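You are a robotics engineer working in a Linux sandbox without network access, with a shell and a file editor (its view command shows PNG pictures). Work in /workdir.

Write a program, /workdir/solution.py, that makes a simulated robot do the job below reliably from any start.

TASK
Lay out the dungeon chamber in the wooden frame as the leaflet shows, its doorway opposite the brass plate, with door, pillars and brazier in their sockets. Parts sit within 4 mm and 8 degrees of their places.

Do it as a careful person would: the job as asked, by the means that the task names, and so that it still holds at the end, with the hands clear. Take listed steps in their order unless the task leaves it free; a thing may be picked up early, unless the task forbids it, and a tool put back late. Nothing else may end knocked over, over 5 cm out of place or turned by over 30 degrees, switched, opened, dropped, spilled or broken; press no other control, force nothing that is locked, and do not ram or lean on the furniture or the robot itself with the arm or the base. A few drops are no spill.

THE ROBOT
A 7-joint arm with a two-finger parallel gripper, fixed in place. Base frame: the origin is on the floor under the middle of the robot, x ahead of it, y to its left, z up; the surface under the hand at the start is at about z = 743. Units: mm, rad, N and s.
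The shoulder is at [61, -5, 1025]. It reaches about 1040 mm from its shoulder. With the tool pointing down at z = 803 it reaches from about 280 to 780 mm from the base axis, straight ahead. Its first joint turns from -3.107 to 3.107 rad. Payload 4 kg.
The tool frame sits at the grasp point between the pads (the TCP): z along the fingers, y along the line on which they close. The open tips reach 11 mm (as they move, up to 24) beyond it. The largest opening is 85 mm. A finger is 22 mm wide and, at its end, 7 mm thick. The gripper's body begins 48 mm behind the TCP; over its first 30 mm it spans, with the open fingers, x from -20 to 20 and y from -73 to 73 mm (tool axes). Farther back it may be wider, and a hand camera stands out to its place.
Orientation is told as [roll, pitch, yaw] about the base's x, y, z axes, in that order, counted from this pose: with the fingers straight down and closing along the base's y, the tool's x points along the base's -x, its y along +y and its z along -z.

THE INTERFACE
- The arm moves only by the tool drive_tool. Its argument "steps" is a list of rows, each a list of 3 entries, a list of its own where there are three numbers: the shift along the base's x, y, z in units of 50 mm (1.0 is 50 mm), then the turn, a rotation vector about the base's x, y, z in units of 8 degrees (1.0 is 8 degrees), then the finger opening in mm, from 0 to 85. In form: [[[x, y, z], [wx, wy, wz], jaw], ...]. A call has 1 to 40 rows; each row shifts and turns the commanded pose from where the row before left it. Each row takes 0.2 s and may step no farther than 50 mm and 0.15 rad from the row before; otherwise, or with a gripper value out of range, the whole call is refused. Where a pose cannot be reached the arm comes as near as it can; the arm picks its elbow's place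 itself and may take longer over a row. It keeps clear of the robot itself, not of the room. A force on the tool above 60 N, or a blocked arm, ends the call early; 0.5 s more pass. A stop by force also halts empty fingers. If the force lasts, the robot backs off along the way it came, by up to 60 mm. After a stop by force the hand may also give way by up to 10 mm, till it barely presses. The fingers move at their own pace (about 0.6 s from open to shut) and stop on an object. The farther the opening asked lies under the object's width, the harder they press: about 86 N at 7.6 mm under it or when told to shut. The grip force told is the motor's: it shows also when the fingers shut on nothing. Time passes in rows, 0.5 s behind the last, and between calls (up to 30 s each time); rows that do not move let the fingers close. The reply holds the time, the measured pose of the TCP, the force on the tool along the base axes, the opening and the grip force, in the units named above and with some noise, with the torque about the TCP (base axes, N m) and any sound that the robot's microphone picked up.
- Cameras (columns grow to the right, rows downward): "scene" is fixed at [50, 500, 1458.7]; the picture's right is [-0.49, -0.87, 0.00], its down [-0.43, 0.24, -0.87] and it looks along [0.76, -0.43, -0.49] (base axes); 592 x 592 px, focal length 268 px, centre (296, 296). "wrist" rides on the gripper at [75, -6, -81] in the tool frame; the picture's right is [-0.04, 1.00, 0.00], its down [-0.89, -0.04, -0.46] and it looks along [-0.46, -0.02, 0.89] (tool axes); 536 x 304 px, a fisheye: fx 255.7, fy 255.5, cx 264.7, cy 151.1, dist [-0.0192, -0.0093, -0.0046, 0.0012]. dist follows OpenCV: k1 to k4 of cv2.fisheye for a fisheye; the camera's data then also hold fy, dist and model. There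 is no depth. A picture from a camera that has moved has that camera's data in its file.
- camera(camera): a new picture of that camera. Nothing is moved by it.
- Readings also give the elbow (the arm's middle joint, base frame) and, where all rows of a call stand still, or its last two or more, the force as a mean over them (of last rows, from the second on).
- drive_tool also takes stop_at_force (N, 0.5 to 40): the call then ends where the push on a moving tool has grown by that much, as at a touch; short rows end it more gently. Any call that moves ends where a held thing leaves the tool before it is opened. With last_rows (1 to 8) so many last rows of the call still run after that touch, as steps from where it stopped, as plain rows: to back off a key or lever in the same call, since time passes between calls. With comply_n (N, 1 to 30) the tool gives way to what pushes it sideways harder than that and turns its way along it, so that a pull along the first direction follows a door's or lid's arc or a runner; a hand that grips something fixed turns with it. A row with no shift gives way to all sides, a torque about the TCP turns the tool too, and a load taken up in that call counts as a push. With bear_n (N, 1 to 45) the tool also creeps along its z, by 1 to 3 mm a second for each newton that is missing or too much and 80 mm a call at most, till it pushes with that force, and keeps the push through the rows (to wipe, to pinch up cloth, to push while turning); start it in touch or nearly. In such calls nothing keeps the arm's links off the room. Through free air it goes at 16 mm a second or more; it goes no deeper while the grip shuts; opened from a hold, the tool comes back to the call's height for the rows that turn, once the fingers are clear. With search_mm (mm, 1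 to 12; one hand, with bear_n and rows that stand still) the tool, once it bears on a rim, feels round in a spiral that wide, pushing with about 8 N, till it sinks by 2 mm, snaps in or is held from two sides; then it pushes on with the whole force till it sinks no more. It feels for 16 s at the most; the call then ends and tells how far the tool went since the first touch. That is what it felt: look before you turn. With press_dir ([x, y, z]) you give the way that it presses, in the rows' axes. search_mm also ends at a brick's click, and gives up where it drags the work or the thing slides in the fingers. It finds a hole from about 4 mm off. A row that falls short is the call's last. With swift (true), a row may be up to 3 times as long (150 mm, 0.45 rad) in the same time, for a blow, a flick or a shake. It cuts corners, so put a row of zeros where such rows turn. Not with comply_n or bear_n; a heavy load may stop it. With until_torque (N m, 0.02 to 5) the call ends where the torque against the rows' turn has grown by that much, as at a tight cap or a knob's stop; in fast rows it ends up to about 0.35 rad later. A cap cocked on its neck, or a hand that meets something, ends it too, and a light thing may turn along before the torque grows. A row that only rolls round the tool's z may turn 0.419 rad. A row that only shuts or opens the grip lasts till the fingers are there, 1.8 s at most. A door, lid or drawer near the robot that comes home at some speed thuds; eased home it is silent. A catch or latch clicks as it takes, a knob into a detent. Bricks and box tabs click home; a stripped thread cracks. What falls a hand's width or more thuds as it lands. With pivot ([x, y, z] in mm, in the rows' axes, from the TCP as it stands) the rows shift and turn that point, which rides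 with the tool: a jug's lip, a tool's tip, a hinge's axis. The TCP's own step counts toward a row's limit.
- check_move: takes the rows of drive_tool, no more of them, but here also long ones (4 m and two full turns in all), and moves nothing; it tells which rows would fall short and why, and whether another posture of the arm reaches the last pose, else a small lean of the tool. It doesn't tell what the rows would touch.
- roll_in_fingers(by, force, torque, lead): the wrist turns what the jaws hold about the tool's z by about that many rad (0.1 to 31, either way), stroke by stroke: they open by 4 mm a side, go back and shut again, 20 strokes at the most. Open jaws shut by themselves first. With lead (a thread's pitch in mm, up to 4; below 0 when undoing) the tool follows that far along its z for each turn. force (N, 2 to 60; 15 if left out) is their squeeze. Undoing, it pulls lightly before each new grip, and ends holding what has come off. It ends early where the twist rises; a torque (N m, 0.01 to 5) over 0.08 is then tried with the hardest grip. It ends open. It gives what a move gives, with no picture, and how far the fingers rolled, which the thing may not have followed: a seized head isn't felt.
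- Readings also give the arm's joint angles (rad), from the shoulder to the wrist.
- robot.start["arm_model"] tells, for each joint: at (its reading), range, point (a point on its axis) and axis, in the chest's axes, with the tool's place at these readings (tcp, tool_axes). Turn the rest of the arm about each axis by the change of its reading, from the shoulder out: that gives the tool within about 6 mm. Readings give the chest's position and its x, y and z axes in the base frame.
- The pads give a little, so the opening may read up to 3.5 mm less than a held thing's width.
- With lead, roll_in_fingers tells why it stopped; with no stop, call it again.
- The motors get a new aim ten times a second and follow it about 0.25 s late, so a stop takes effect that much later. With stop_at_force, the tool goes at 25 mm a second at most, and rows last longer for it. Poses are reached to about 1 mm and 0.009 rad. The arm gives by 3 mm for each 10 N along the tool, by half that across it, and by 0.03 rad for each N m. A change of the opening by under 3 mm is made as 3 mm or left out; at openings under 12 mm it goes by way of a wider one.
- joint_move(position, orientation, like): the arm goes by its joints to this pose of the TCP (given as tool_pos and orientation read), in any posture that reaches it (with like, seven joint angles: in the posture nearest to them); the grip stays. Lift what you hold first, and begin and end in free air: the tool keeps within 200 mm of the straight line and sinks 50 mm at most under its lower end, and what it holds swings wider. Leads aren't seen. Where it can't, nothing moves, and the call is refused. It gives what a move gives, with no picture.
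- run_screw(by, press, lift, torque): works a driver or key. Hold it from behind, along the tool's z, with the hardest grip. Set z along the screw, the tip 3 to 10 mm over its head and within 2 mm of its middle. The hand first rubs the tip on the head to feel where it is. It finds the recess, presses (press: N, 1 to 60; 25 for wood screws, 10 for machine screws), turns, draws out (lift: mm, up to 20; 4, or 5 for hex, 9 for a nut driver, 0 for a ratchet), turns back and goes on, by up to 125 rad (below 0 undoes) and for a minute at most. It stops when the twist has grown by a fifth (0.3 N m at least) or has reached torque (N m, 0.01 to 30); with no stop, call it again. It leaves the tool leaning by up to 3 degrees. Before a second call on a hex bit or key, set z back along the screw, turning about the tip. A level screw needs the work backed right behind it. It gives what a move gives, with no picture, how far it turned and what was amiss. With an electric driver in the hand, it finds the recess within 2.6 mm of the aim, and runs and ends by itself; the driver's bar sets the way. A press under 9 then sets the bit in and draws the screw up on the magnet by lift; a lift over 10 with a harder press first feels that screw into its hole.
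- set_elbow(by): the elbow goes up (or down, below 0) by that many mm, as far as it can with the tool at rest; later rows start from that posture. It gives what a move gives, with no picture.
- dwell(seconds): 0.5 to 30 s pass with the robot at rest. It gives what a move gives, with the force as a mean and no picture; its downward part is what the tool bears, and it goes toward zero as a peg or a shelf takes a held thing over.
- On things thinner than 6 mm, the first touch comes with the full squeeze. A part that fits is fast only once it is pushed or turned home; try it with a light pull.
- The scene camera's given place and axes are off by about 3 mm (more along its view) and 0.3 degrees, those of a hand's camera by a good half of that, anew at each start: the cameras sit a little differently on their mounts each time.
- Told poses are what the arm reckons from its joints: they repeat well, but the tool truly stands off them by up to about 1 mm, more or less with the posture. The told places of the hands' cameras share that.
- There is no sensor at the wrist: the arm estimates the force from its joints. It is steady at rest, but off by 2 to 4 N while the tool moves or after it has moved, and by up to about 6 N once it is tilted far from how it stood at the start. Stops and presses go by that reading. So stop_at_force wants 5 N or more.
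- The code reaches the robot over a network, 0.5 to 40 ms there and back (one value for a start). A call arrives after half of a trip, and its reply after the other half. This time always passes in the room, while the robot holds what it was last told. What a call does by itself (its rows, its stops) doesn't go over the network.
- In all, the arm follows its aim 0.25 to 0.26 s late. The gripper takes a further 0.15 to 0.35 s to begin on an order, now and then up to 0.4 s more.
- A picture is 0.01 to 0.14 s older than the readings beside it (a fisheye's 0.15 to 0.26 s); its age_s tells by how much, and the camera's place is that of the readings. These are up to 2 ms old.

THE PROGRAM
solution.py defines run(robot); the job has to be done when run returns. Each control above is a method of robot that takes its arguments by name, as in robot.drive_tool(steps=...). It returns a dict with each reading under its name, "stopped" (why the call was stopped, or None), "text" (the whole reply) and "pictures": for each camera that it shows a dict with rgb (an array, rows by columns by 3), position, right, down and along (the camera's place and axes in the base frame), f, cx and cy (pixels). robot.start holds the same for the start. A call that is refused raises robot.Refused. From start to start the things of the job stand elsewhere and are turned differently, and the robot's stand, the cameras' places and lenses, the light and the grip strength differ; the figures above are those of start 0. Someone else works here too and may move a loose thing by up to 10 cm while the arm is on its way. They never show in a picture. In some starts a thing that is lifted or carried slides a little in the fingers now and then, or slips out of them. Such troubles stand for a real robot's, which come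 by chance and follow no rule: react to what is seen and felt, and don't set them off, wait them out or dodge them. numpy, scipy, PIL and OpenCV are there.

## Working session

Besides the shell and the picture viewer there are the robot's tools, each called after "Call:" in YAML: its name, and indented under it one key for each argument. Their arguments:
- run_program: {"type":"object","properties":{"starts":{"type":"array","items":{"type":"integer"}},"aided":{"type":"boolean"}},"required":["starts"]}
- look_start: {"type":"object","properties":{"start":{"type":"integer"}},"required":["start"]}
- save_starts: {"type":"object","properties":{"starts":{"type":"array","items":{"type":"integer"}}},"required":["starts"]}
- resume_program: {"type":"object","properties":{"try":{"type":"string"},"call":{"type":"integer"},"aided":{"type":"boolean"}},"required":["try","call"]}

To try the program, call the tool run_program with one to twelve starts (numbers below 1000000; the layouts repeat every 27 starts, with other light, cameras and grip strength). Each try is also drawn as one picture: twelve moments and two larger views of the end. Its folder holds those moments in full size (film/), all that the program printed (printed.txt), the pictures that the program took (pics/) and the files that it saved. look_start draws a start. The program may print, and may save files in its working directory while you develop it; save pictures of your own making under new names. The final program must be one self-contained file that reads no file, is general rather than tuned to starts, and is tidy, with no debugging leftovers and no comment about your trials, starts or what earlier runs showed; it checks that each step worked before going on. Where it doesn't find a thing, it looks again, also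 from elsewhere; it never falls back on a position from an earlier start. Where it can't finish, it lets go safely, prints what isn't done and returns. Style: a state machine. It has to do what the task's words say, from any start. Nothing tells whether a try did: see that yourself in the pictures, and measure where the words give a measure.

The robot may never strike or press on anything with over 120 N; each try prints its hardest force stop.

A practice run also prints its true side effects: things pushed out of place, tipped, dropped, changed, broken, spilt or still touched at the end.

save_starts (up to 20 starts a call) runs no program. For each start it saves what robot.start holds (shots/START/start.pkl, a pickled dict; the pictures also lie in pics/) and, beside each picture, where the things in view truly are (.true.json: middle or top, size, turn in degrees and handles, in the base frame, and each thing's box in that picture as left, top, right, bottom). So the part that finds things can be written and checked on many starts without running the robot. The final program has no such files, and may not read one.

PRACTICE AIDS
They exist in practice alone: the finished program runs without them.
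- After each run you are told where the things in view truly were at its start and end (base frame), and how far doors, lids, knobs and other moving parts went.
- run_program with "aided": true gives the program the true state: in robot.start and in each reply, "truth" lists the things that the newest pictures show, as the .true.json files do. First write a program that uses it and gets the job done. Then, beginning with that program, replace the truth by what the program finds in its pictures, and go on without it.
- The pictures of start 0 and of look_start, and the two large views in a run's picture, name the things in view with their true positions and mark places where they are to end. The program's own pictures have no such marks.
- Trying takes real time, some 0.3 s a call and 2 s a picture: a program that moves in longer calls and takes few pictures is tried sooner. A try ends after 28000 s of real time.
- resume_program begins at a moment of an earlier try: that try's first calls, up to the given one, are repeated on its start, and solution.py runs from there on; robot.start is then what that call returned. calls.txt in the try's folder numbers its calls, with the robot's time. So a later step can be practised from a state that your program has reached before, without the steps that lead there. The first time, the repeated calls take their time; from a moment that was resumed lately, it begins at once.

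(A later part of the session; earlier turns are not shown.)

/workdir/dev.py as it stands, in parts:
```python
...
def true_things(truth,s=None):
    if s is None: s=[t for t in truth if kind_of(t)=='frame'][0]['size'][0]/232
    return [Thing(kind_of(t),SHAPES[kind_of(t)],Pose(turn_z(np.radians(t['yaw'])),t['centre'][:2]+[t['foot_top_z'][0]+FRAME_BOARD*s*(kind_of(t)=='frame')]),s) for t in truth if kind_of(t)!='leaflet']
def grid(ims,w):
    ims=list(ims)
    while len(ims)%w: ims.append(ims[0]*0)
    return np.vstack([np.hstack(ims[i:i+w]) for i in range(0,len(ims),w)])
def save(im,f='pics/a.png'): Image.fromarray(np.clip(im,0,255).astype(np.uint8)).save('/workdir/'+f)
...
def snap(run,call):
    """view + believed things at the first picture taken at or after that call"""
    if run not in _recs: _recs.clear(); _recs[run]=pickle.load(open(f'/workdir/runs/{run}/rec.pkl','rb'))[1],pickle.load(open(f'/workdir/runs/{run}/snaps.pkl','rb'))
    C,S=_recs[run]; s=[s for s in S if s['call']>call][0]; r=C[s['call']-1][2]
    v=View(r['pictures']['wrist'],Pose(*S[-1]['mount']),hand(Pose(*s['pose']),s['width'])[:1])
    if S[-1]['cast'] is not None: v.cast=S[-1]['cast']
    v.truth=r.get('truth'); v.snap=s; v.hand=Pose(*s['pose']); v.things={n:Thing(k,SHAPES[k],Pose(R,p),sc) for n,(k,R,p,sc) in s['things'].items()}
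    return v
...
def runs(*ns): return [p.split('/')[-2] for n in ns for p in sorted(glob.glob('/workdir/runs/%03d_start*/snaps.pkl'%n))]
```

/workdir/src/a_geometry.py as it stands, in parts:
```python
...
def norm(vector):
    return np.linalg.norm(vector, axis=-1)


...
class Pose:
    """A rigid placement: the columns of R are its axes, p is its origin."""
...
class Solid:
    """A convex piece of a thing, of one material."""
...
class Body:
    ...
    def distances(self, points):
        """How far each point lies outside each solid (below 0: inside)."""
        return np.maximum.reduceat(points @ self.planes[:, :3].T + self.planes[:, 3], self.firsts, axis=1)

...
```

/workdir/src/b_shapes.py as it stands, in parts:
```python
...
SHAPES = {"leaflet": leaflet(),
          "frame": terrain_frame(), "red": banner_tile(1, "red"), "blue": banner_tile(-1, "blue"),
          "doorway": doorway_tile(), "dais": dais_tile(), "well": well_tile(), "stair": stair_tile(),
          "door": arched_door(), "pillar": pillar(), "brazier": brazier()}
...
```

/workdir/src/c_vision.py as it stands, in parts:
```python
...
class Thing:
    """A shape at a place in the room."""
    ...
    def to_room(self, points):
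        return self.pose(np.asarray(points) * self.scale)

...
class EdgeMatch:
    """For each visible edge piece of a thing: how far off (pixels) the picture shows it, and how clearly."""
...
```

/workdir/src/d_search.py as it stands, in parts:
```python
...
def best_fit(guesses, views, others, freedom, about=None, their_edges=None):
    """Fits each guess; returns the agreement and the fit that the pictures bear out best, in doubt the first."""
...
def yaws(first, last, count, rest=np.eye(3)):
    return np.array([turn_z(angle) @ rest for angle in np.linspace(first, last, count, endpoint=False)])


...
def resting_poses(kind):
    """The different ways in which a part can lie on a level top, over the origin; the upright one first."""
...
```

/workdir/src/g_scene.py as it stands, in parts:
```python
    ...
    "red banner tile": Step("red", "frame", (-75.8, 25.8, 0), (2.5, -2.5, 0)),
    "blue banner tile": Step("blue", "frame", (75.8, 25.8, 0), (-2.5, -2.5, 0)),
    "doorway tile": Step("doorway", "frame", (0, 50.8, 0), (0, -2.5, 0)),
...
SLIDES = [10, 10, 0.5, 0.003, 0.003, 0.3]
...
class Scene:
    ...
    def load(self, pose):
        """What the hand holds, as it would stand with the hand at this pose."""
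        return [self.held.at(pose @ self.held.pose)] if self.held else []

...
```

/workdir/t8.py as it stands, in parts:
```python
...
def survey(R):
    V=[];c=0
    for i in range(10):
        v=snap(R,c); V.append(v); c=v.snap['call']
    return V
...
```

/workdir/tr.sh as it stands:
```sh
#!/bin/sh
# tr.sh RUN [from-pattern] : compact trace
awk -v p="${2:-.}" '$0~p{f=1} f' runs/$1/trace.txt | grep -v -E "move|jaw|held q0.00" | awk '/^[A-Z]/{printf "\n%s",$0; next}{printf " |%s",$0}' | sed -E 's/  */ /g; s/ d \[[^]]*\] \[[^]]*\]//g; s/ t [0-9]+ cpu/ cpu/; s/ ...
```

```bash
cd /workdir && ./tr.sh 023_start32 "call 56" 330 | sed -E 's/ \[blue banner tile\]//; s/blue banner tile//g' | head -120; grep -n '!!' runs/023_start32/trace.txt | head -30
```

```text
LOST call 56 cpu 37
SEARCH call 56 cpu 37 | see  True q0.62 err [-0.2 1. 0.2] yaw 2.0 tilt 92/91
PLAN call 62 cpu 45 | cost 3.8 width 11.0 hold [-13.6 45.1 35. ] stopover [ 474.2 -303.5 758.1] q [0.6 0.9 0. 1.5 0. 0.8 2.6] tilt 92
APPROACH call 62 cpu 46 | see  True q0.60 err [-0. 1.5 0.5] yaw 2.3 tilt 92/91
TAKE call 64 cpu 46 | see  True q0.76 err [-0.3 1.4 0.4] yaw 1.5 tilt 92/91
CARRY call 67 cpu 46
AIM call 69 cpu 46 | held q0.54/0.78 err [-0.2 -0.9 0.9] yaw 0.5 tilt 87/86
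AIM call 71 cpu 47 | held q0.76/0.76 err [-0.2 -0.5 0.2] yaw 8.8 tilt 92/91
LOWER call 72 cpu 47 | offset [0.3 0.7 1.6] F [-0.2 -0.4 1.5]
LET_GO call 74 cpu 47
CHECK call 76 cpu 47 | see  True q0.57 err [ 0. -1.1 -0.3] yaw 0.8 tilt 91/91
PLAN call 77 cpu 47 | cost 32.4 width 11.0 hold [-12.6 45.1 52.3] stopover [ 480. -280. 732.1] q [ 0. 1. 0. 1.9 1.1 1. -2.8] tilt 91
APPROACH call 77 cpu 47 | see  True q0.63 err [-1.3 -0.5 -0.2] yaw -1.4 tilt 91/91
TAKE call 80 cpu 48 | see  True q0.74 err [-0.9 -0.6 -0.4] yaw -2.9 tilt 91/91
CARRY call 83 cpu 48 | !! stop 85 stopped in row 1: the held thing left the tool; the commanded pose is now the measured one 
LOST call 85 cpu 48
SEARCH call 85 cpu 48 | see  True q0.62 err [-0.2 -0.1 0.1] yaw 179.7 tilt 180/180
PLAN call 91 cpu 55 | cost 14.0 width 51.3 hold [ 0. -39.4 -3.5] stopover [ 479.9 -220. 779.1] q [ 0.4 0.7 0. 1.9 -0. 0.6 0.2] tilt 180
APPROACH call 91 cpu 297 | see  True q0.90 err [0.2 0.5 0.2] yaw 179.8 tilt 180/180
TAKE call 93 cpu 297 | see  True q0.98 err [-0.1 0.3 0. ] yaw 179.7 tilt 180/180
CARRY call 96 cpu 297
AIM call 98 cpu 297 | held q0.97/0.98 err [-0.1 0.3 0.6] yaw 179.9 tilt 179/180
AIM call 100 cpu 297 | held q0.97/0.97 err [ 0.2 -0.1 0. ] yaw 179.6 tilt 180/180
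LOWER call 101 cpu 298 | offset [ 0.1 -0. 1. ] F [-0.1 0.2 1.2]
LET_GO call 103 cpu 298
CHECK call 105 cpu 298 | see  True q0.91 err [ 0.2 -0.2 0.2] yaw 179.5 tilt 180/180
PLAN call 106 cpu 298 | cost 28.3 width 51.3 hold [ 0. -44.4 -1.8] stopover [ 500.4 -207. 784. ] q [ 1. 0.8 0. 2. -1.1 0.7 2.6] tilt 180
APPROACH call 106 cpu 300 | see  True q0.85 err [ 0.2 -0.9 0.2] yaw 179.6 tilt 180/180
TAKE call 109 cpu 301 | see  True q0.85 err [-0.1 -0.8 0.2] yaw 179.6 tilt 180/180
CARRY call 112 cpu 301
AIM call 114 cpu 301 | held q0.74/0.77 err [-0.1 1. -0.2] yaw -179.9 tilt 88/92
AIM call 116 cpu 301 | held q0.72/0.74 err [-0.4 0.8 -0.3] yaw 179.5 tilt 92/95
LOWER call 117 cpu 302 | offset [ 0. -0.3 1.2] F [ 0.2 -1.5 3. ]
LET_GO call 119 cpu 302
CHECK call 121 cpu 302 | see  True q0.61 err [-0.8 -0.1 0.2] yaw -179.9 tilt 91/91
PLAN call 122 cpu 302 | cost 26.7 width 10.2 hold [19.7 2.2 37.5] stopover [ 480. -220. 732.1] q [ 0.9 0.8 0. 2. -1.2 0.7 -0.5] tilt 91
APPROACH call 122 cpu 302 | see  False q0.21 
SEARCH call 125 cpu 303 | see  False q0.40 
SEARCH_TABLE call 131 cpu 316 | see  True q0.33 err [-1.2 -2.4 -0.6] yaw 1.2 tilt 90/91
SEARCH call 146 cpu 389 | see  True q0.39 err [-0. -1. -0.5] yaw 0.6 tilt 88/91
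PLAN call 152 cpu 402 | cost 20.0 width 10.2 hold [19.7 3. 38.3] stopover [ 480. -240. 732.1] q [ 0.2 1.4 0. 0.7 0.5 1.9 -2.6] tilt 88
APPROACH call 152 cpu 402 | see  True q0.38 err [-0.2 -0.5 -0.3] yaw 0.9 tilt 88/91
TAKE call 154 cpu 402 | see  False q0.20 err [31.8 12.5 -0.3] yaw -0.1 tilt 88/91
SEARCH call 157 cpu 402 | see stair tile True q0.80 err [ 0.2 1.2 -0.6] yaw -0.5 tilt 0/0 | see brazier True q0.70 err [-0.5 -0.7 -0.5] yaw -0.3 tilt 0/0 | see  False q0.15 err [31.8 12.5 -0.3] yaw -0.1 tilt 88/91 | see  False q0.32 | see  True q0.46 err [-0.2 0.
PLAN call 164 cpu 428 | cost 26.7 width 10.2 hold [19.7 2.2 37.5] stopover [ 480. -220. 732.1] q [ 1. 0.7 0. 2.1 -1.4 0.6 -0.4] tilt 92
APPROACH call 164 cpu 429 | see  True q0.32 err [ 9. 11.3 1.6] yaw -46.9 tilt 0/135
PLAN call 166 cpu 429 | cost 0.0 width 10.2 hold [19.7 5.2 39. ] stopover None q [ 0.5 0.7 0. 1.8 -0. 0.6 -0.8] tilt 0
APPROACH call 166 cpu 430 | see  False q0.26 
SEARCH call 168 cpu 430 | see  True q0.59 err [0.5 0.8 0.5] yaw -0.0 tilt 134/135
PLAN call 174 cpu 445 | cost 24.0 width 51.3 hold [ 0. 40.5 -3.4] stopover [ 480.1 -220. 779.1] q [ 0.1 1. 0. 1.5 0.5 1.3 -0.8] tilt 134
APPROACH call 174 cpu 582 | see  True q0.58 err [0.2 0.9 0.2] yaw 0.2 tilt 134/135
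TAKE call 176 cpu 583 | see  True q0.79 err [0.3 0.4 0.1] yaw -0.0 tilt 134/135
CARRY call 179 cpu 583
AIM call 181 cpu 583 | held q0.90/0.98 err [-0.3 -0.2 -0.2] yaw -0.2 tilt 179/179
AIM call 183 cpu 583 | held q0.89/0.98 err [-0.3 0.5 -0. ] yaw -0.2 tilt 179/179
LOWER call 184 cpu 583 | offset [0.4 0.6 0.2] F [-0.5 -0.3 1.1]
LET_GO call 186 cpu 583
CHECK call 188 cpu 583 | see  True q0.90 err [-0.4 0.4 -0.1] yaw 0.4 tilt 180/180
PLAN call 189 cpu 583 | cost 45.8 width 51.3 hold [ 0. 29.9 -8.1] stopover [ 469.2 -241.6 784. ] q [0.5 1.1 0. 1.1 0. 1.6 0. ] tilt 180
APPROACH call 189 cpu 587 | see  True q0.77 err [-0.7 0.6 -0.3] yaw 0.3 tilt 180/180
TAKE call 192 cpu 588 | see  True q0.73 err [-0.2 0.4 -0.1] yaw 0.4 tilt 180/180
CARRY call 195 cpu 588
AIM call 197 cpu 588 | held q0.39/0.68 err [ 0.3 -0. -2.7] yaw 0.4 tilt 95/95
AIM call 199 cpu 588 | held q0.69/0.78 err [0.5 0.2 0.3] yaw -0.5 tilt 92/91
LOWER call 200 cpu 589 | offset [-0.4 -0.7 1. ] F [-0.3 1.1 1. ]
LET_GO call 202 cpu 589
CHECK call 204 cpu 589 | see  True q0.84 err [-0.2 -0.2 0.2] yaw -0.1 tilt 92/91
PLAN call 205 cpu 589 | cost 20.0 width 10.2 hold [19.7 2.8 38.2] stopover [ 460. -240. 732.1] q [-0. 1.1 0. 1.5 0.8 1.3 -2.6] tilt 92
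APPROACH call 205 cpu 589
PLAN call 208 cpu 589 | cost 20.0 width 10.2 hold [19.7 2.8 38.2] stopover [ 460. -240. 732.1] q [-0. 1.1 0. 1.5 0.8 1.3 -2.6] tilt 92
APPROACH call 208 cpu 589
PLAN call 209 cpu 589 | cost 20.0 width 10.2 hold [19.7 2.8 38.2] stopover [ 460. -240. 732.1] q [-0. 1.1 0. 1.5 0.8 1.3 -2.6] tilt 92
APPROACH call 209 cpu 589
PLAN call 210 cpu 589 | cost 20.0 width 10.2 hold [19.7 2.8 38.2] stopover [ 460. -240. 732.1] q [-0. 1.1 0. 1.5 0.8 1.3 -2.6] tilt 92
APPROACH call 210 cpu 590
PLAN call 211 cpu 590 | cost 20.0 width 10.2 hold [19.7 2.8 38.2] stopover [ 460. -240. 732.1] q [-0. 1.1 0. 1.5 0.8 1.3 -2.6] tilt 92
APPROACH call 211 cpu 590
PLAN call 212 cpu 590 | cost 20.0 width 10.2 hold [19.7 2.8 38.2] stopover [ 460. -240. 732.1] q [-0. 1.1 0. 1.5 0.8 1.3 -2.6] tilt 92
APPROACH call 212 cpu 590
PLAN call 213 cpu 590 | cost 20.0 width 10.2 hold [19.7 2.8 38.2] stopover [ 460. -240. 732.1] q [-0. 1.1 0. 1.5 0.8 1.3 -2.6] tilt 92
APPROACH call 213 cpu 591
PLAN call 214 cpu 591 | cost 20.0 width 10.2 hold [19.7 2.8 38.2] stopover [ 460. -240. 732.1] q [-0. 1.1 0. 1.5 0.8 1.3 -2.6] tilt 92
APPROACH call 214 cpu 591
PLAN call 215 cpu 591 | cost 20.0 width 10.2 hold [19.7 2.8 38.2] stopover [ 460. -240. 732.1] q [-0. 1.1 0. 1.5 0.8 1.3 -2.6] tilt 92
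APPROACH call 215 cpu 591
PLAN call 216 cpu 591 | cost 20.0 width 10.2 hold [19.7 2.8 38.2] stopover [ 460. -240. 732.1] q [-0. 1.1 0. 1.5 0.8 1.3 -2.6] tilt 92
GIVE_UP call 216 cpu 592
58:   !! stop 56 stopped in row 7: the held thing left the tool; the commanded pose is now the measured one 
93:   !! stop 85 stopped in row 1: the held thing left the tool; the commanded pose is now the measured one 
```

View /workdir/runs/023_start32/film.png

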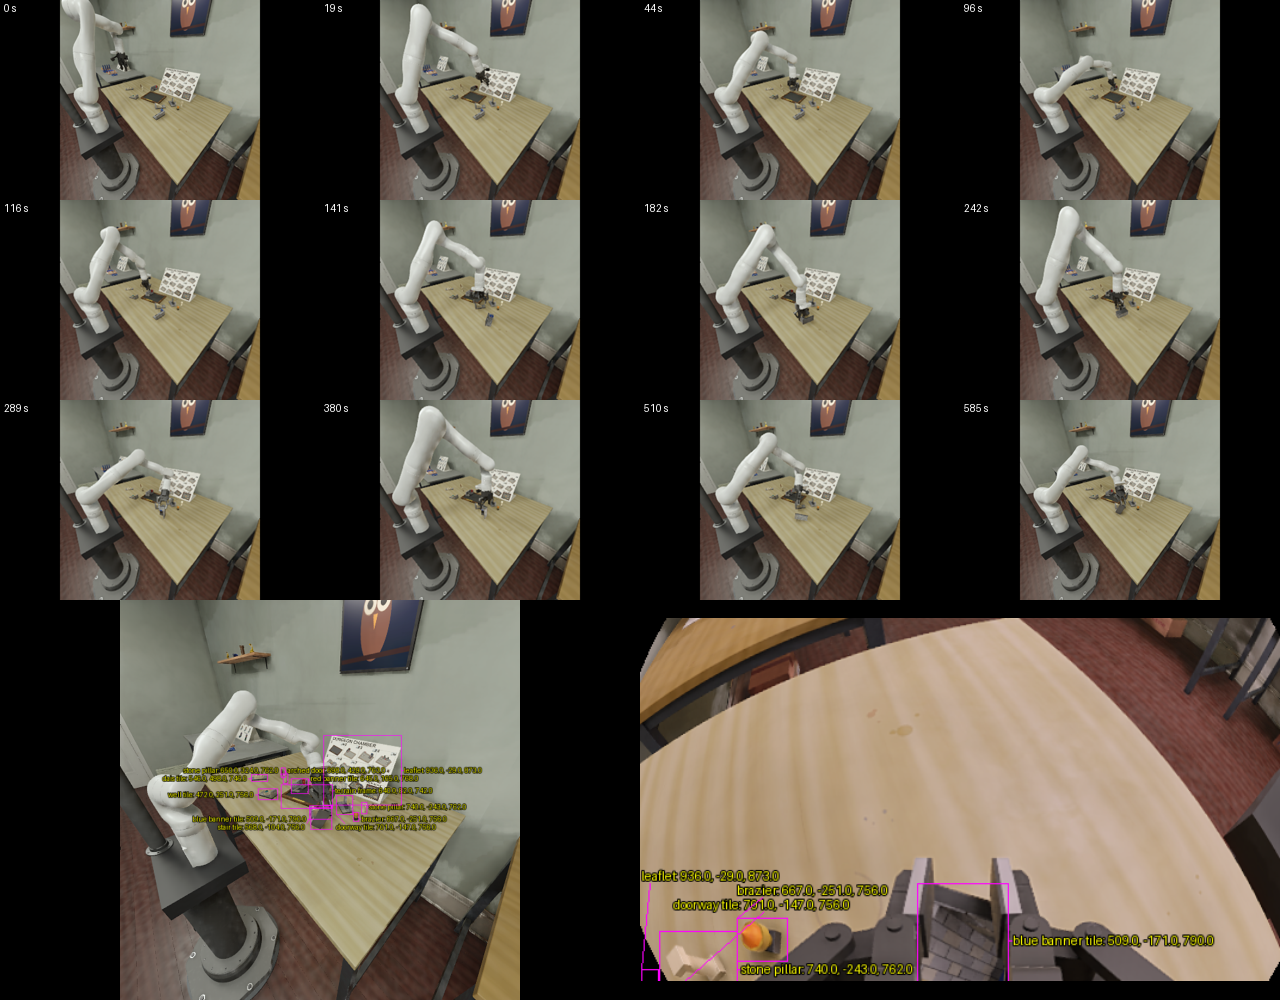

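```bash
cd /workdir && cat > t10.py <<'E'
from dev import *
R=sys.argv[1]; name=sys.argv[2]; ims=[]; last=None
for c in map(int,sys.argv[3:]):
    v=snap(R,c); th=v.things.get(name) or last; last=th
    im=v.rgb.clip(0,255).astype(np.uint8).copy()
    if th:
        m=EdgeMatch(v,th,[],2)
        for p in m.pixels: cv2.circle(im,tuple(np.rint(p).astype(int)),0,(0,255,0),1)
    cv2.putText(im,str(v.snap['call']),(30,30),0,.7,(255,255,0),2); ims.append(im)
save(grid(ims,3))
E
python3 t10.py 023_start32 'blue banner tile' 121 122 125 127 129 152 154 157 160 162 164 204; sed -n '206,218p' runs/023_start32/calls.txt | cut -c1-250
```

```text
206 565.4 s drive_tool
207 566.4 s drive_tool
208 574.9 s drive_tool
209 576.1 s drive_tool
210 577.3 s drive_tool
211 578.5 s drive_tool
212 580.0 s drive_tool
213 581.2 s drive_tool
214 582.4 s drive_tool
215 583.6 s drive_tool
216 584.8 s drive_tool
```

View /workdir/pics/a.png

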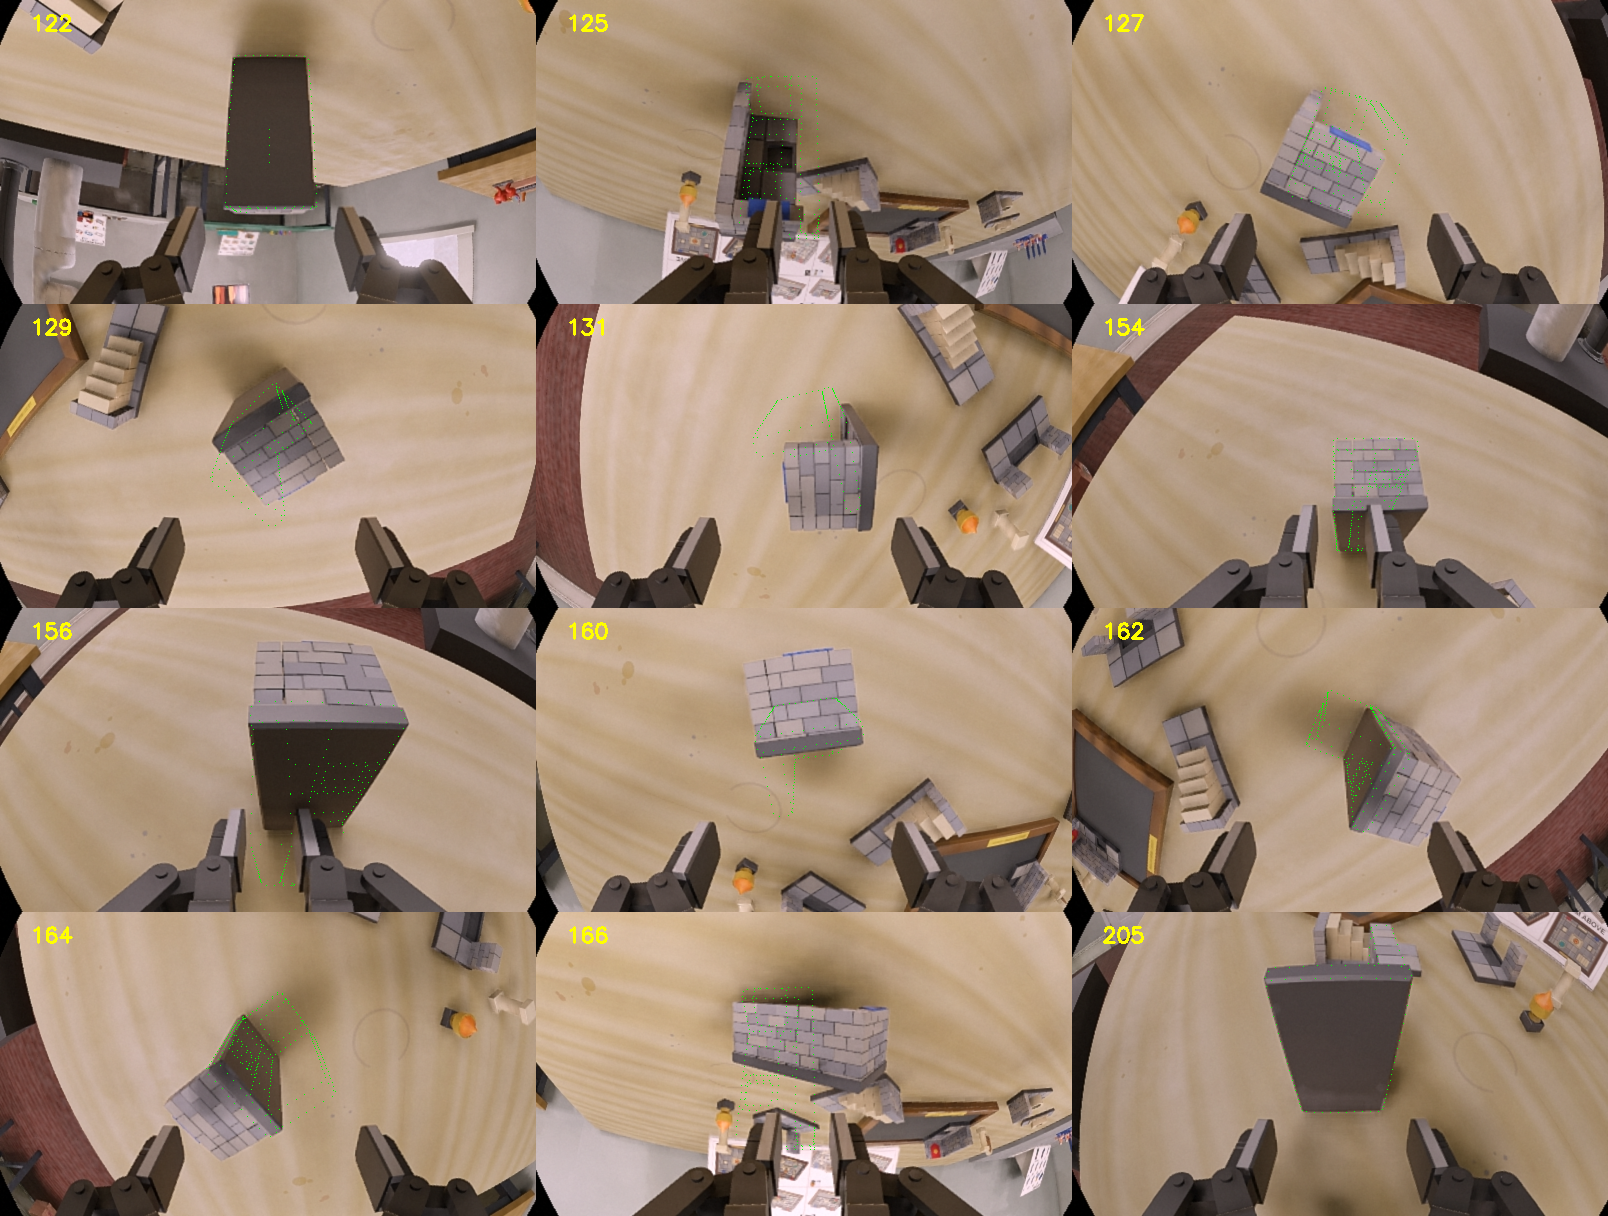

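```bash
cd /workdir && sed -n 1,30p src/a_geometry.py && cat > t11.py <<'E'
from t8 import *
np.set_printoptions(precision=2,suppress=True,linewidth=200)
K=['red','blue','doorway','dais','well','stair','door','pillar','brazier']
M=[]
for R in runs(18,23):
    V=survey(R); st=pickle.load(open(f'runs/{R}/rec.pkl','rb'))[0]; T=true_things(st['truth']); S=np.zeros((9,9))
    for j,k in enumerate(K):
        th=[t for t in T if t.kind==k][0]; O=[t for t in T if t is not th]
        for i,kind in enumerate(K):
            if (i<6)==(j<6): S[i,j]=best_fit([Thing(kind,SHAPES[kind],th.pose@Pose(Rr),th.scale) for Rr in yaws(0,2*np.pi,4)],V,O,SLIDES)[0]
    M.append(S)
M=np.array(M); print(M.max(0)); print(np.array([np.diag(m) for m in M]).min(0))
for k in K: print(k,[(round(np.degrees(r.tilt)),round(Thing(k,SHAPES[k],r,1).to_room(SHAPES[k].corners)[:,2].max())) for r in resting_poses(k)])
E
time python3 t11.py
```

```text
import functools
import itertools
from collections import Counter, namedtuple

import cv2
import numpy as np
from scipy import ndimage
from scipy.spatial import ConvexHull
from scipy.spatial.transform import Rotation

UP = np.array([0.0, 0.0, 1.0])


# ---------------------------------------------------------------- geometry

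def turn(vector):
    return Rotation.from_rotvec(vector).as_matrix()


def turn_z(angle):
    c, s = np.cos(angle), np.sin(angle)
    return np.array([[c, -s, 0.0], [s, c, 0.0], [0.0, 0.0, 1.0]])


def turn_y(angle):
    c, s = np.cos(angle), np.sin(angle)
    return np.array([[c, 0.0, s], [0.0, 1.0, 0.0], [-s, 0.0, c]])


def turn_vector(matrix):
[[0.77 0.56 0.5  0.39 0.48 0.48 0.   0.   0.  ]
 [0.58 0.73 0.53 0.38 0.58 0.43 0.   0.   0.  ]
 [0.58 0.57 0.75 0.45 0.52 0.44 0.   0.   0.  ]
 [0.39 0.38 0.42 0.77 0.47 0.44 0.   0.   0.  ]
 [0.51 0.56 0.5  0.56 0.78 0.58 0.   0.   0.  ]
 [0.48 0.51 0.5  0.51 0.56 0.76 0.   0.   0.  ]
 [0.   0.   0.   0.   0.   0.   0.63 0.31 0.28]
 [0.   0.   0.   0.   0.   0.   0.41 0.65 0.38]
 [0.   0.   0.   0.   0.   0.   0.25 0.27 0.69]]
[0.54 0.57 0.55 0.59 0.54 0.57 0.46 0.43 0.35]
red [(0, 45), (92, 50), (92, 50), (92, 100), (135, 65), (180, 44)]
blue [(0, 45), (92, 50), (92, 50), (92, 100), (135, 65), (180, 44)]
doorway [(0, 45), (92, 50), (92, 100), (92, 100), (137, 39)]
dais [(0, 26), (120, 47), (180, 25)]
well [(0, 45), (92, 50), (92, 50), (92, 100), (163, 45)]
stair [(0, 45), (92, 50), (92, 50), (92, 100), (156, 48)]
door [(0, 58), (90, 44), (93, 15)]
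pillar [(0, 56), (90, 18)]
brazier [(0, 45), (84, 24)]
real	3m3.640s
user	3m2.118s
sys	0m0.533s
```

```bash
cd /workdir && cat > t11.py <<'E'
from dev import *
np.set_printoptions(precision=2,suppress=True,linewidth=200)
for kind in ['red','doorway','dais','well','stair','door','pillar','brazier']:
    shape = SHAPES[kind]
    points = np.random.default_rng(0).uniform(shape.low, shape.high, (20000, 3))
    centre = points[shape.distances(points).min(1) < 0].mean(0)
    hull = Solid(shape.corners); planes = hull.planes
    heights = -planes[:, :3] @ centre - planes[:, 3]
    areas = norm(np.cross(*np.diff(hull.triangles, axis=1).swapaxes(0, 1))) / 2
    print(kind,centre)
    for i in np.argsort(heights):
        down = planes[i, :3]; b=(heights - heights[i] * planes[:, :3] @ down); b[i]=99
        br=areas[hull.normals @ down > 0.999].sum()/heights[i] ** 2
        if b.min()>-3 and br>.12: print('   ',down,'h %.0f bal %.1f broad %.2f'%(heights[i],b.min(),br))
E
python3 t11.py
```

```text
red [-6.97  7.76 17.22]
    [-0. -0. -1.] h 16 bal 17.7 broad 19.38
    [-1.   -0.    0.03] h 18 bal 0.2 broad 14.06
    [-1. -0. -0.] h 18 bal -0.2 broad 13.71
    [-0. -0.  1.] h 28 bal 0.1 broad 3.77
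    [-0.02  0.    1.  ] h 28 bal -0.1 broad 3.25
    [ 0. -0.  1.] h 28 bal -0.1 broad 3.34
    [ 0.04 -0.02  1.  ] h 28 bal -0.5 broad 2.18
    [ 0.04 -0.    1.  ] h 29 bal -1.0 broad 2.38
    [ 0.65 -0.28  0.71] h 31 bal 5.7 broad 2.58
    [1.   0.   0.03] h 31 bal 0.2 broad 2.76
    [1. 0. 0.] h 32 bal -0.2 broad 2.72
    [-0.    1.    0.03] h 42 bal 0.2 broad 1.22
    [-0.  1.  0.] h 42 bal -0.2 broad 1.21
    [ 0.   -1.    0.03] h 57 bal 0.3 broad 0.44
    [ 0. -1.  0.] h 57 bal -0.2 broad 0.44
doorway [ 0.62  5.24 11.91]
    [-0. -0. -1.] h 11 bal 19.5 broad 43.59
    [ 0.   -0.68  0.73] h 18 bal 17.6 broad 15.79
    [0.   1.   0.03] h 19 bal 0.1 broad 11.48
    [0. 1. 0.] h 19 bal -0.1 broad 11.39
    [ 0. -1. -0.] h 30 bal -2.1 broad 0.85
    [1.   0.   0.03] h 49 bal 0.1 broad 0.60
    [1. 0. 0.] h 49 bal -0.1 broad 0.60
    [-1.    0.    0.03] h 50 bal 0.1 broad 0.57
    [-1. -0. -0.] h 50 bal -0.1 broad 0.57
dais [-0.05  0.28  9.32]
    [-0. -0. -1.] h 8 bal 24.4 broad 76.40
    [0. 0. 1.] h 17 bal 11.4 broad 4.75
    [-0.    0.87  0.5 ] h 21 bal 6.1 broad 3.18
    [ 0.   -0.87  0.5 ] h 21 bal 5.8 broad 3.04
    [ 0.  1. -0.] h 24 bal -0.2 broad 1.28
    [ 0. -1.  0.] h 25 bal -0.2 broad 1.23
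    [-1. -0. -0.] h 50 bal -0.3 broad 0.15
    [ 1. -0. -0.] h 50 bal -0.3 broad 0.15
well [-8.49  0.18 12.88]
    [-0. -0. -1.] h 12 bal 24.5 broad 36.64
    [0.29 0.   0.96] h 22 bal 0.6 broad 3.29
    [0.31 0.06 0.95] h 22 bal -0.5 broad 0.40
    [ 0.31 -0.06  0.95] h 22 bal -0.5 broad 0.40
    [0.35 0.23 0.91] h 24 bal -1.5 broad 0.48
    [ 0.35 -0.23  0.91] h 24 bal -1.5 broad 0.48
    [-0.    1.    0.03] h 24 bal 0.1 broad 4.58
    [0.36 0.29 0.89] h 24 bal -1.6 broad 1.03
    [ 0.  1. -0.] h 25 bal -0.1 broad 4.53
    [0.38 0.25 0.89] h 25 bal -2.0 broad 0.46
    [ 0.36 -0.29  0.89] h 25 bal -1.7 broad 1.02
    [ 0.38 -0.25  0.89] h 25 bal -2.0 broad 0.45
    [ 0.   -1.    0.03] h 25 bal 0.1 broad 4.44
    [ 0. -1.  0.] h 25 bal -0.1 broad 4.40
    [-1.   -0.    0.03] h 41 bal 0.1 broad 1.26
    [-1. -0. -0.] h 41 bal -0.1 broad 1.25
stair [15.65  0.1  15.85]
    [-0. -0. -1.] h 15 bal 24.6 broad 23.20
    [-0.41 -0.    0.91] h 20 bal 6.6 broad 8.34
    [0.   1.   0.03] h 24 bal 0.2 broad 4.58
    [-0.  1. -0.] h 25 bal -0.2 broad 4.51
    [ 0.   -1.    0.03] h 25 bal 0.2 broad 4.50
    [ 0. -1.  0.] h 25 bal -0.2 broad 4.43
    [1.   0.   0.03] h 34 bal 0.2 broad 1.85
    [1. 0. 0.] h 34 bal -0.2 broad 1.83
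door [ 0.21  0.05 26.29]
    [-0.    1.    0.05] h 6 bal 0.1 broad 41.32
    [ 0.   -1.    0.05] h 6 bal 0.1 broad 40.01
    [0.01 1.   0.06] h 6 bal -0.1 broad 43.21
    [-0.01  1.    0.06] h 6 bal -0.2 broad 43.14
    [ 0.01 -1.    0.06] h 6 bal -0.1 broad 41.86
    [-0.01 -1.    0.06] h 6 bal -0.2 broad 41.80
    [0.04 1.   0.07] h 7 bal -0.7 broad 7.60
    [-0.04  1.    0.07] h 7 bal -0.7 broad 7.56
    [ 0.04 -1.    0.07] h 7 bal -0.7 broad 7.38
    [-0.04 -1.    0.07] h 7 bal -0.7 broad 7.34
    [-0.  1.  0.] h 7 bal -1.1 broad 2.93
    [ 0. -1.  0.] h 7 bal -1.1 broad 2.85
    [0.11 0.99 0.08] h 8 bal -1.9 broad 1.35
    [-0.11  0.99  0.08] h 8 bal -1.9 broad 1.34
    [ 0.11 -0.99  0.08] h 8 bal -1.9 broad 1.32
    [-0.11 -0.99  0.08] h 8 bal -1.9 broad 1.31
    [1. 0. 0.] h 22 bal 1.9 broad 0.90
    [-1. -0. -0.] h 22 bal 1.9 broad 0.87
    [ 0.98 -0.    0.2 ] h 23 bal -1.1 broad 0.14
    [-0.98  0.    0.2 ] h 24 bal -1.1 broad 0.14
    [-0. -0. -1.] h 25 bal 7.3 broad 1.04
pillar [ 0.06  0.04 27.63]
    [1. 0. 0.] h 9 bal 0.0 broad 12.44
    [-0.  1.  0.] h 9 bal 0.0 broad 12.39
    [1. 0. 0.] h 9 bal -0.0 broad 12.33
    [-0.  1.  0.] h 9 bal -0.0 broad 12.29
    [ 0. -1.  0.] h 9 bal 0.0 broad 12.15
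    [-1. -0.  0.] h 9 bal 0.0 broad 12.10
    [ 0. -1.  0.] h 9 bal -0.0 broad 12.05
    [-1. -0. -0.] h 9 bal -0.0 broad 12.00
    [-0. -0. -1.] h 27 bal 8.9 broad 0.46
    [-0. -0.  1.] h 28 bal 8.8 broad 0.39
brazier [ 0.03  0.08 19.46]
    [ 0.    0.99 -0.11] h 11 bal 0.4 broad 1.64
    [ 0.99 -0.   -0.11] h 11 bal 0.4 broad 1.63
    [-0.99 -0.   -0.11] h 11 bal 0.4 broad 1.61
    [ 0.2   0.98 -0.03] h 11 bal 0.1 broad 0.70
    [-0.2   0.98 -0.03] h 11 bal 0.1 broad 0.69
    [-0.   -0.99 -0.11] h 11 bal 0.4 broad 1.60
    [ 0.98  0.2  -0.03] h 11 bal 0.1 broad 0.69
    [ 0.98 -0.2  -0.03] h 11 bal 0.1 broad 0.69
    [-0.98  0.2  -0.03] h 11 bal 0.1 broad 0.68
    [ 0.2   0.98 -0.  ] h 11 bal -0.1 broad 0.68
    [-0.2   0.98  0.  ] h 11 bal -0.1 broad 0.68
    [-0.98 -0.2  -0.03] h 11 bal 0.1 broad 0.68
    [ 0.98  0.2  -0.  ] h 11 bal -0.1 broad 0.68
    [ 0.2  -0.98 -0.03] h 11 bal 0.1 broad 0.68
    [-0.2  -0.98 -0.03] h 11 bal 0.1 broad 0.68
    [ 0.98 -0.2  -0.  ] h 11 bal -0.1 broad 0.68
    [-0.98  0.2   0.  ] h 11 bal -0.1 broad 0.67
    [-0.98 -0.2   0.  ] h 11 bal -0.1 broad 0.67
    [ 0.2  -0.98 -0.  ] h 11 bal -0.1 broad 0.67
    [-0.2  -0.98 -0.  ] h 11 bal -0.1 broad 0.66
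    [0.32 0.95 0.  ] h 11 bal -0.2 broad 0.35
    [-0.32  0.95  0.  ] h 11 bal -0.2 broad 0.34
    [ 0.95  0.32 -0.  ] h 11 bal -0.2 broad 0.34
    [ 0.95 -0.32  0.  ] h 11 bal -0.2 broad 0.34
    [-0.95  0.32 -0.  ] h 11 bal -0.2 broad 0.34
    [-0.95 -0.32  0.  ] h 11 bal -0.2 broad 0.34
    [ 0.32 -0.95  0.  ] h 11 bal -0.2 broad 0.34
    [-0.32 -0.95 -0.  ] h 12 bal -0.2 broad 0.34
    [0.55 0.83 0.06] h 12 bal -0.1 broad 0.31
    [0.83 0.55 0.06] h 12 bal -0.1 broad 0.31
    [-0.55  0.83  0.06] h 12 bal -0.1 broad 0.31
    [-0.83  0.55  0.06] h 12 bal -0.1 broad 0.31
    [ 0.83 -0.55  0.06] h 12 bal -0.1 broad 0.31
    [ 0.55 -0.83  0.06] h 12 bal -0.1 broad 0.31
    [-0.83 -0.55  0.06] h 12 bal -0.1 broad 0.31
    [-0.55 -0.83  0.06] h 12 bal -0.1 broad 0.31
    [0.44 0.66 0.61] h 16 bal -1.3 broad 0.16
    [0.15 0.77 0.61] h 16 bal -1.4 broad 0.16
    [0.66 0.44 0.61] h 16 bal -1.3 broad 0.16
    [-0.15  0.77  0.61] h 16 bal -1.4 broad 0.16
    [0.77 0.15 0.61] h 16 bal -1.4 broad 0.16
    [-0.44  0.66  0.61] h 16 bal -1.3 broad 0.16
    [ 0.77 -0.15  0.61] h 16 bal -1.4 broad 0.16
    [-0.66  0.44  0.61] h 16 bal -1.3 broad 0.16
    [ 0.66 -0.44  0.61] h 16 bal -1.3 broad 0.16
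    [-0.77  0.15  0.61] h 16 bal -1.4 broad 0.16
    [ 0.44 -0.66  0.61] h 16 bal -1.3 broad 0.16
    [-0.77 -0.15  0.61] h 16 bal -1.4 broad 0.16
    [ 0.15 -0.77  0.61] h 16 bal -1.4 broad 0.16
    [-0.66 -0.44  0.61] h 16 bal -1.3 broad 0.16
    [-0.15 -0.77  0.61] h 16 bal -1.4 broad 0.16
    [-0.44 -0.66  0.61] h 16 bal -1.3 broad 0.16
    [ 0.  0. -1.] h 18 bal 8.9 broad 0.98
```

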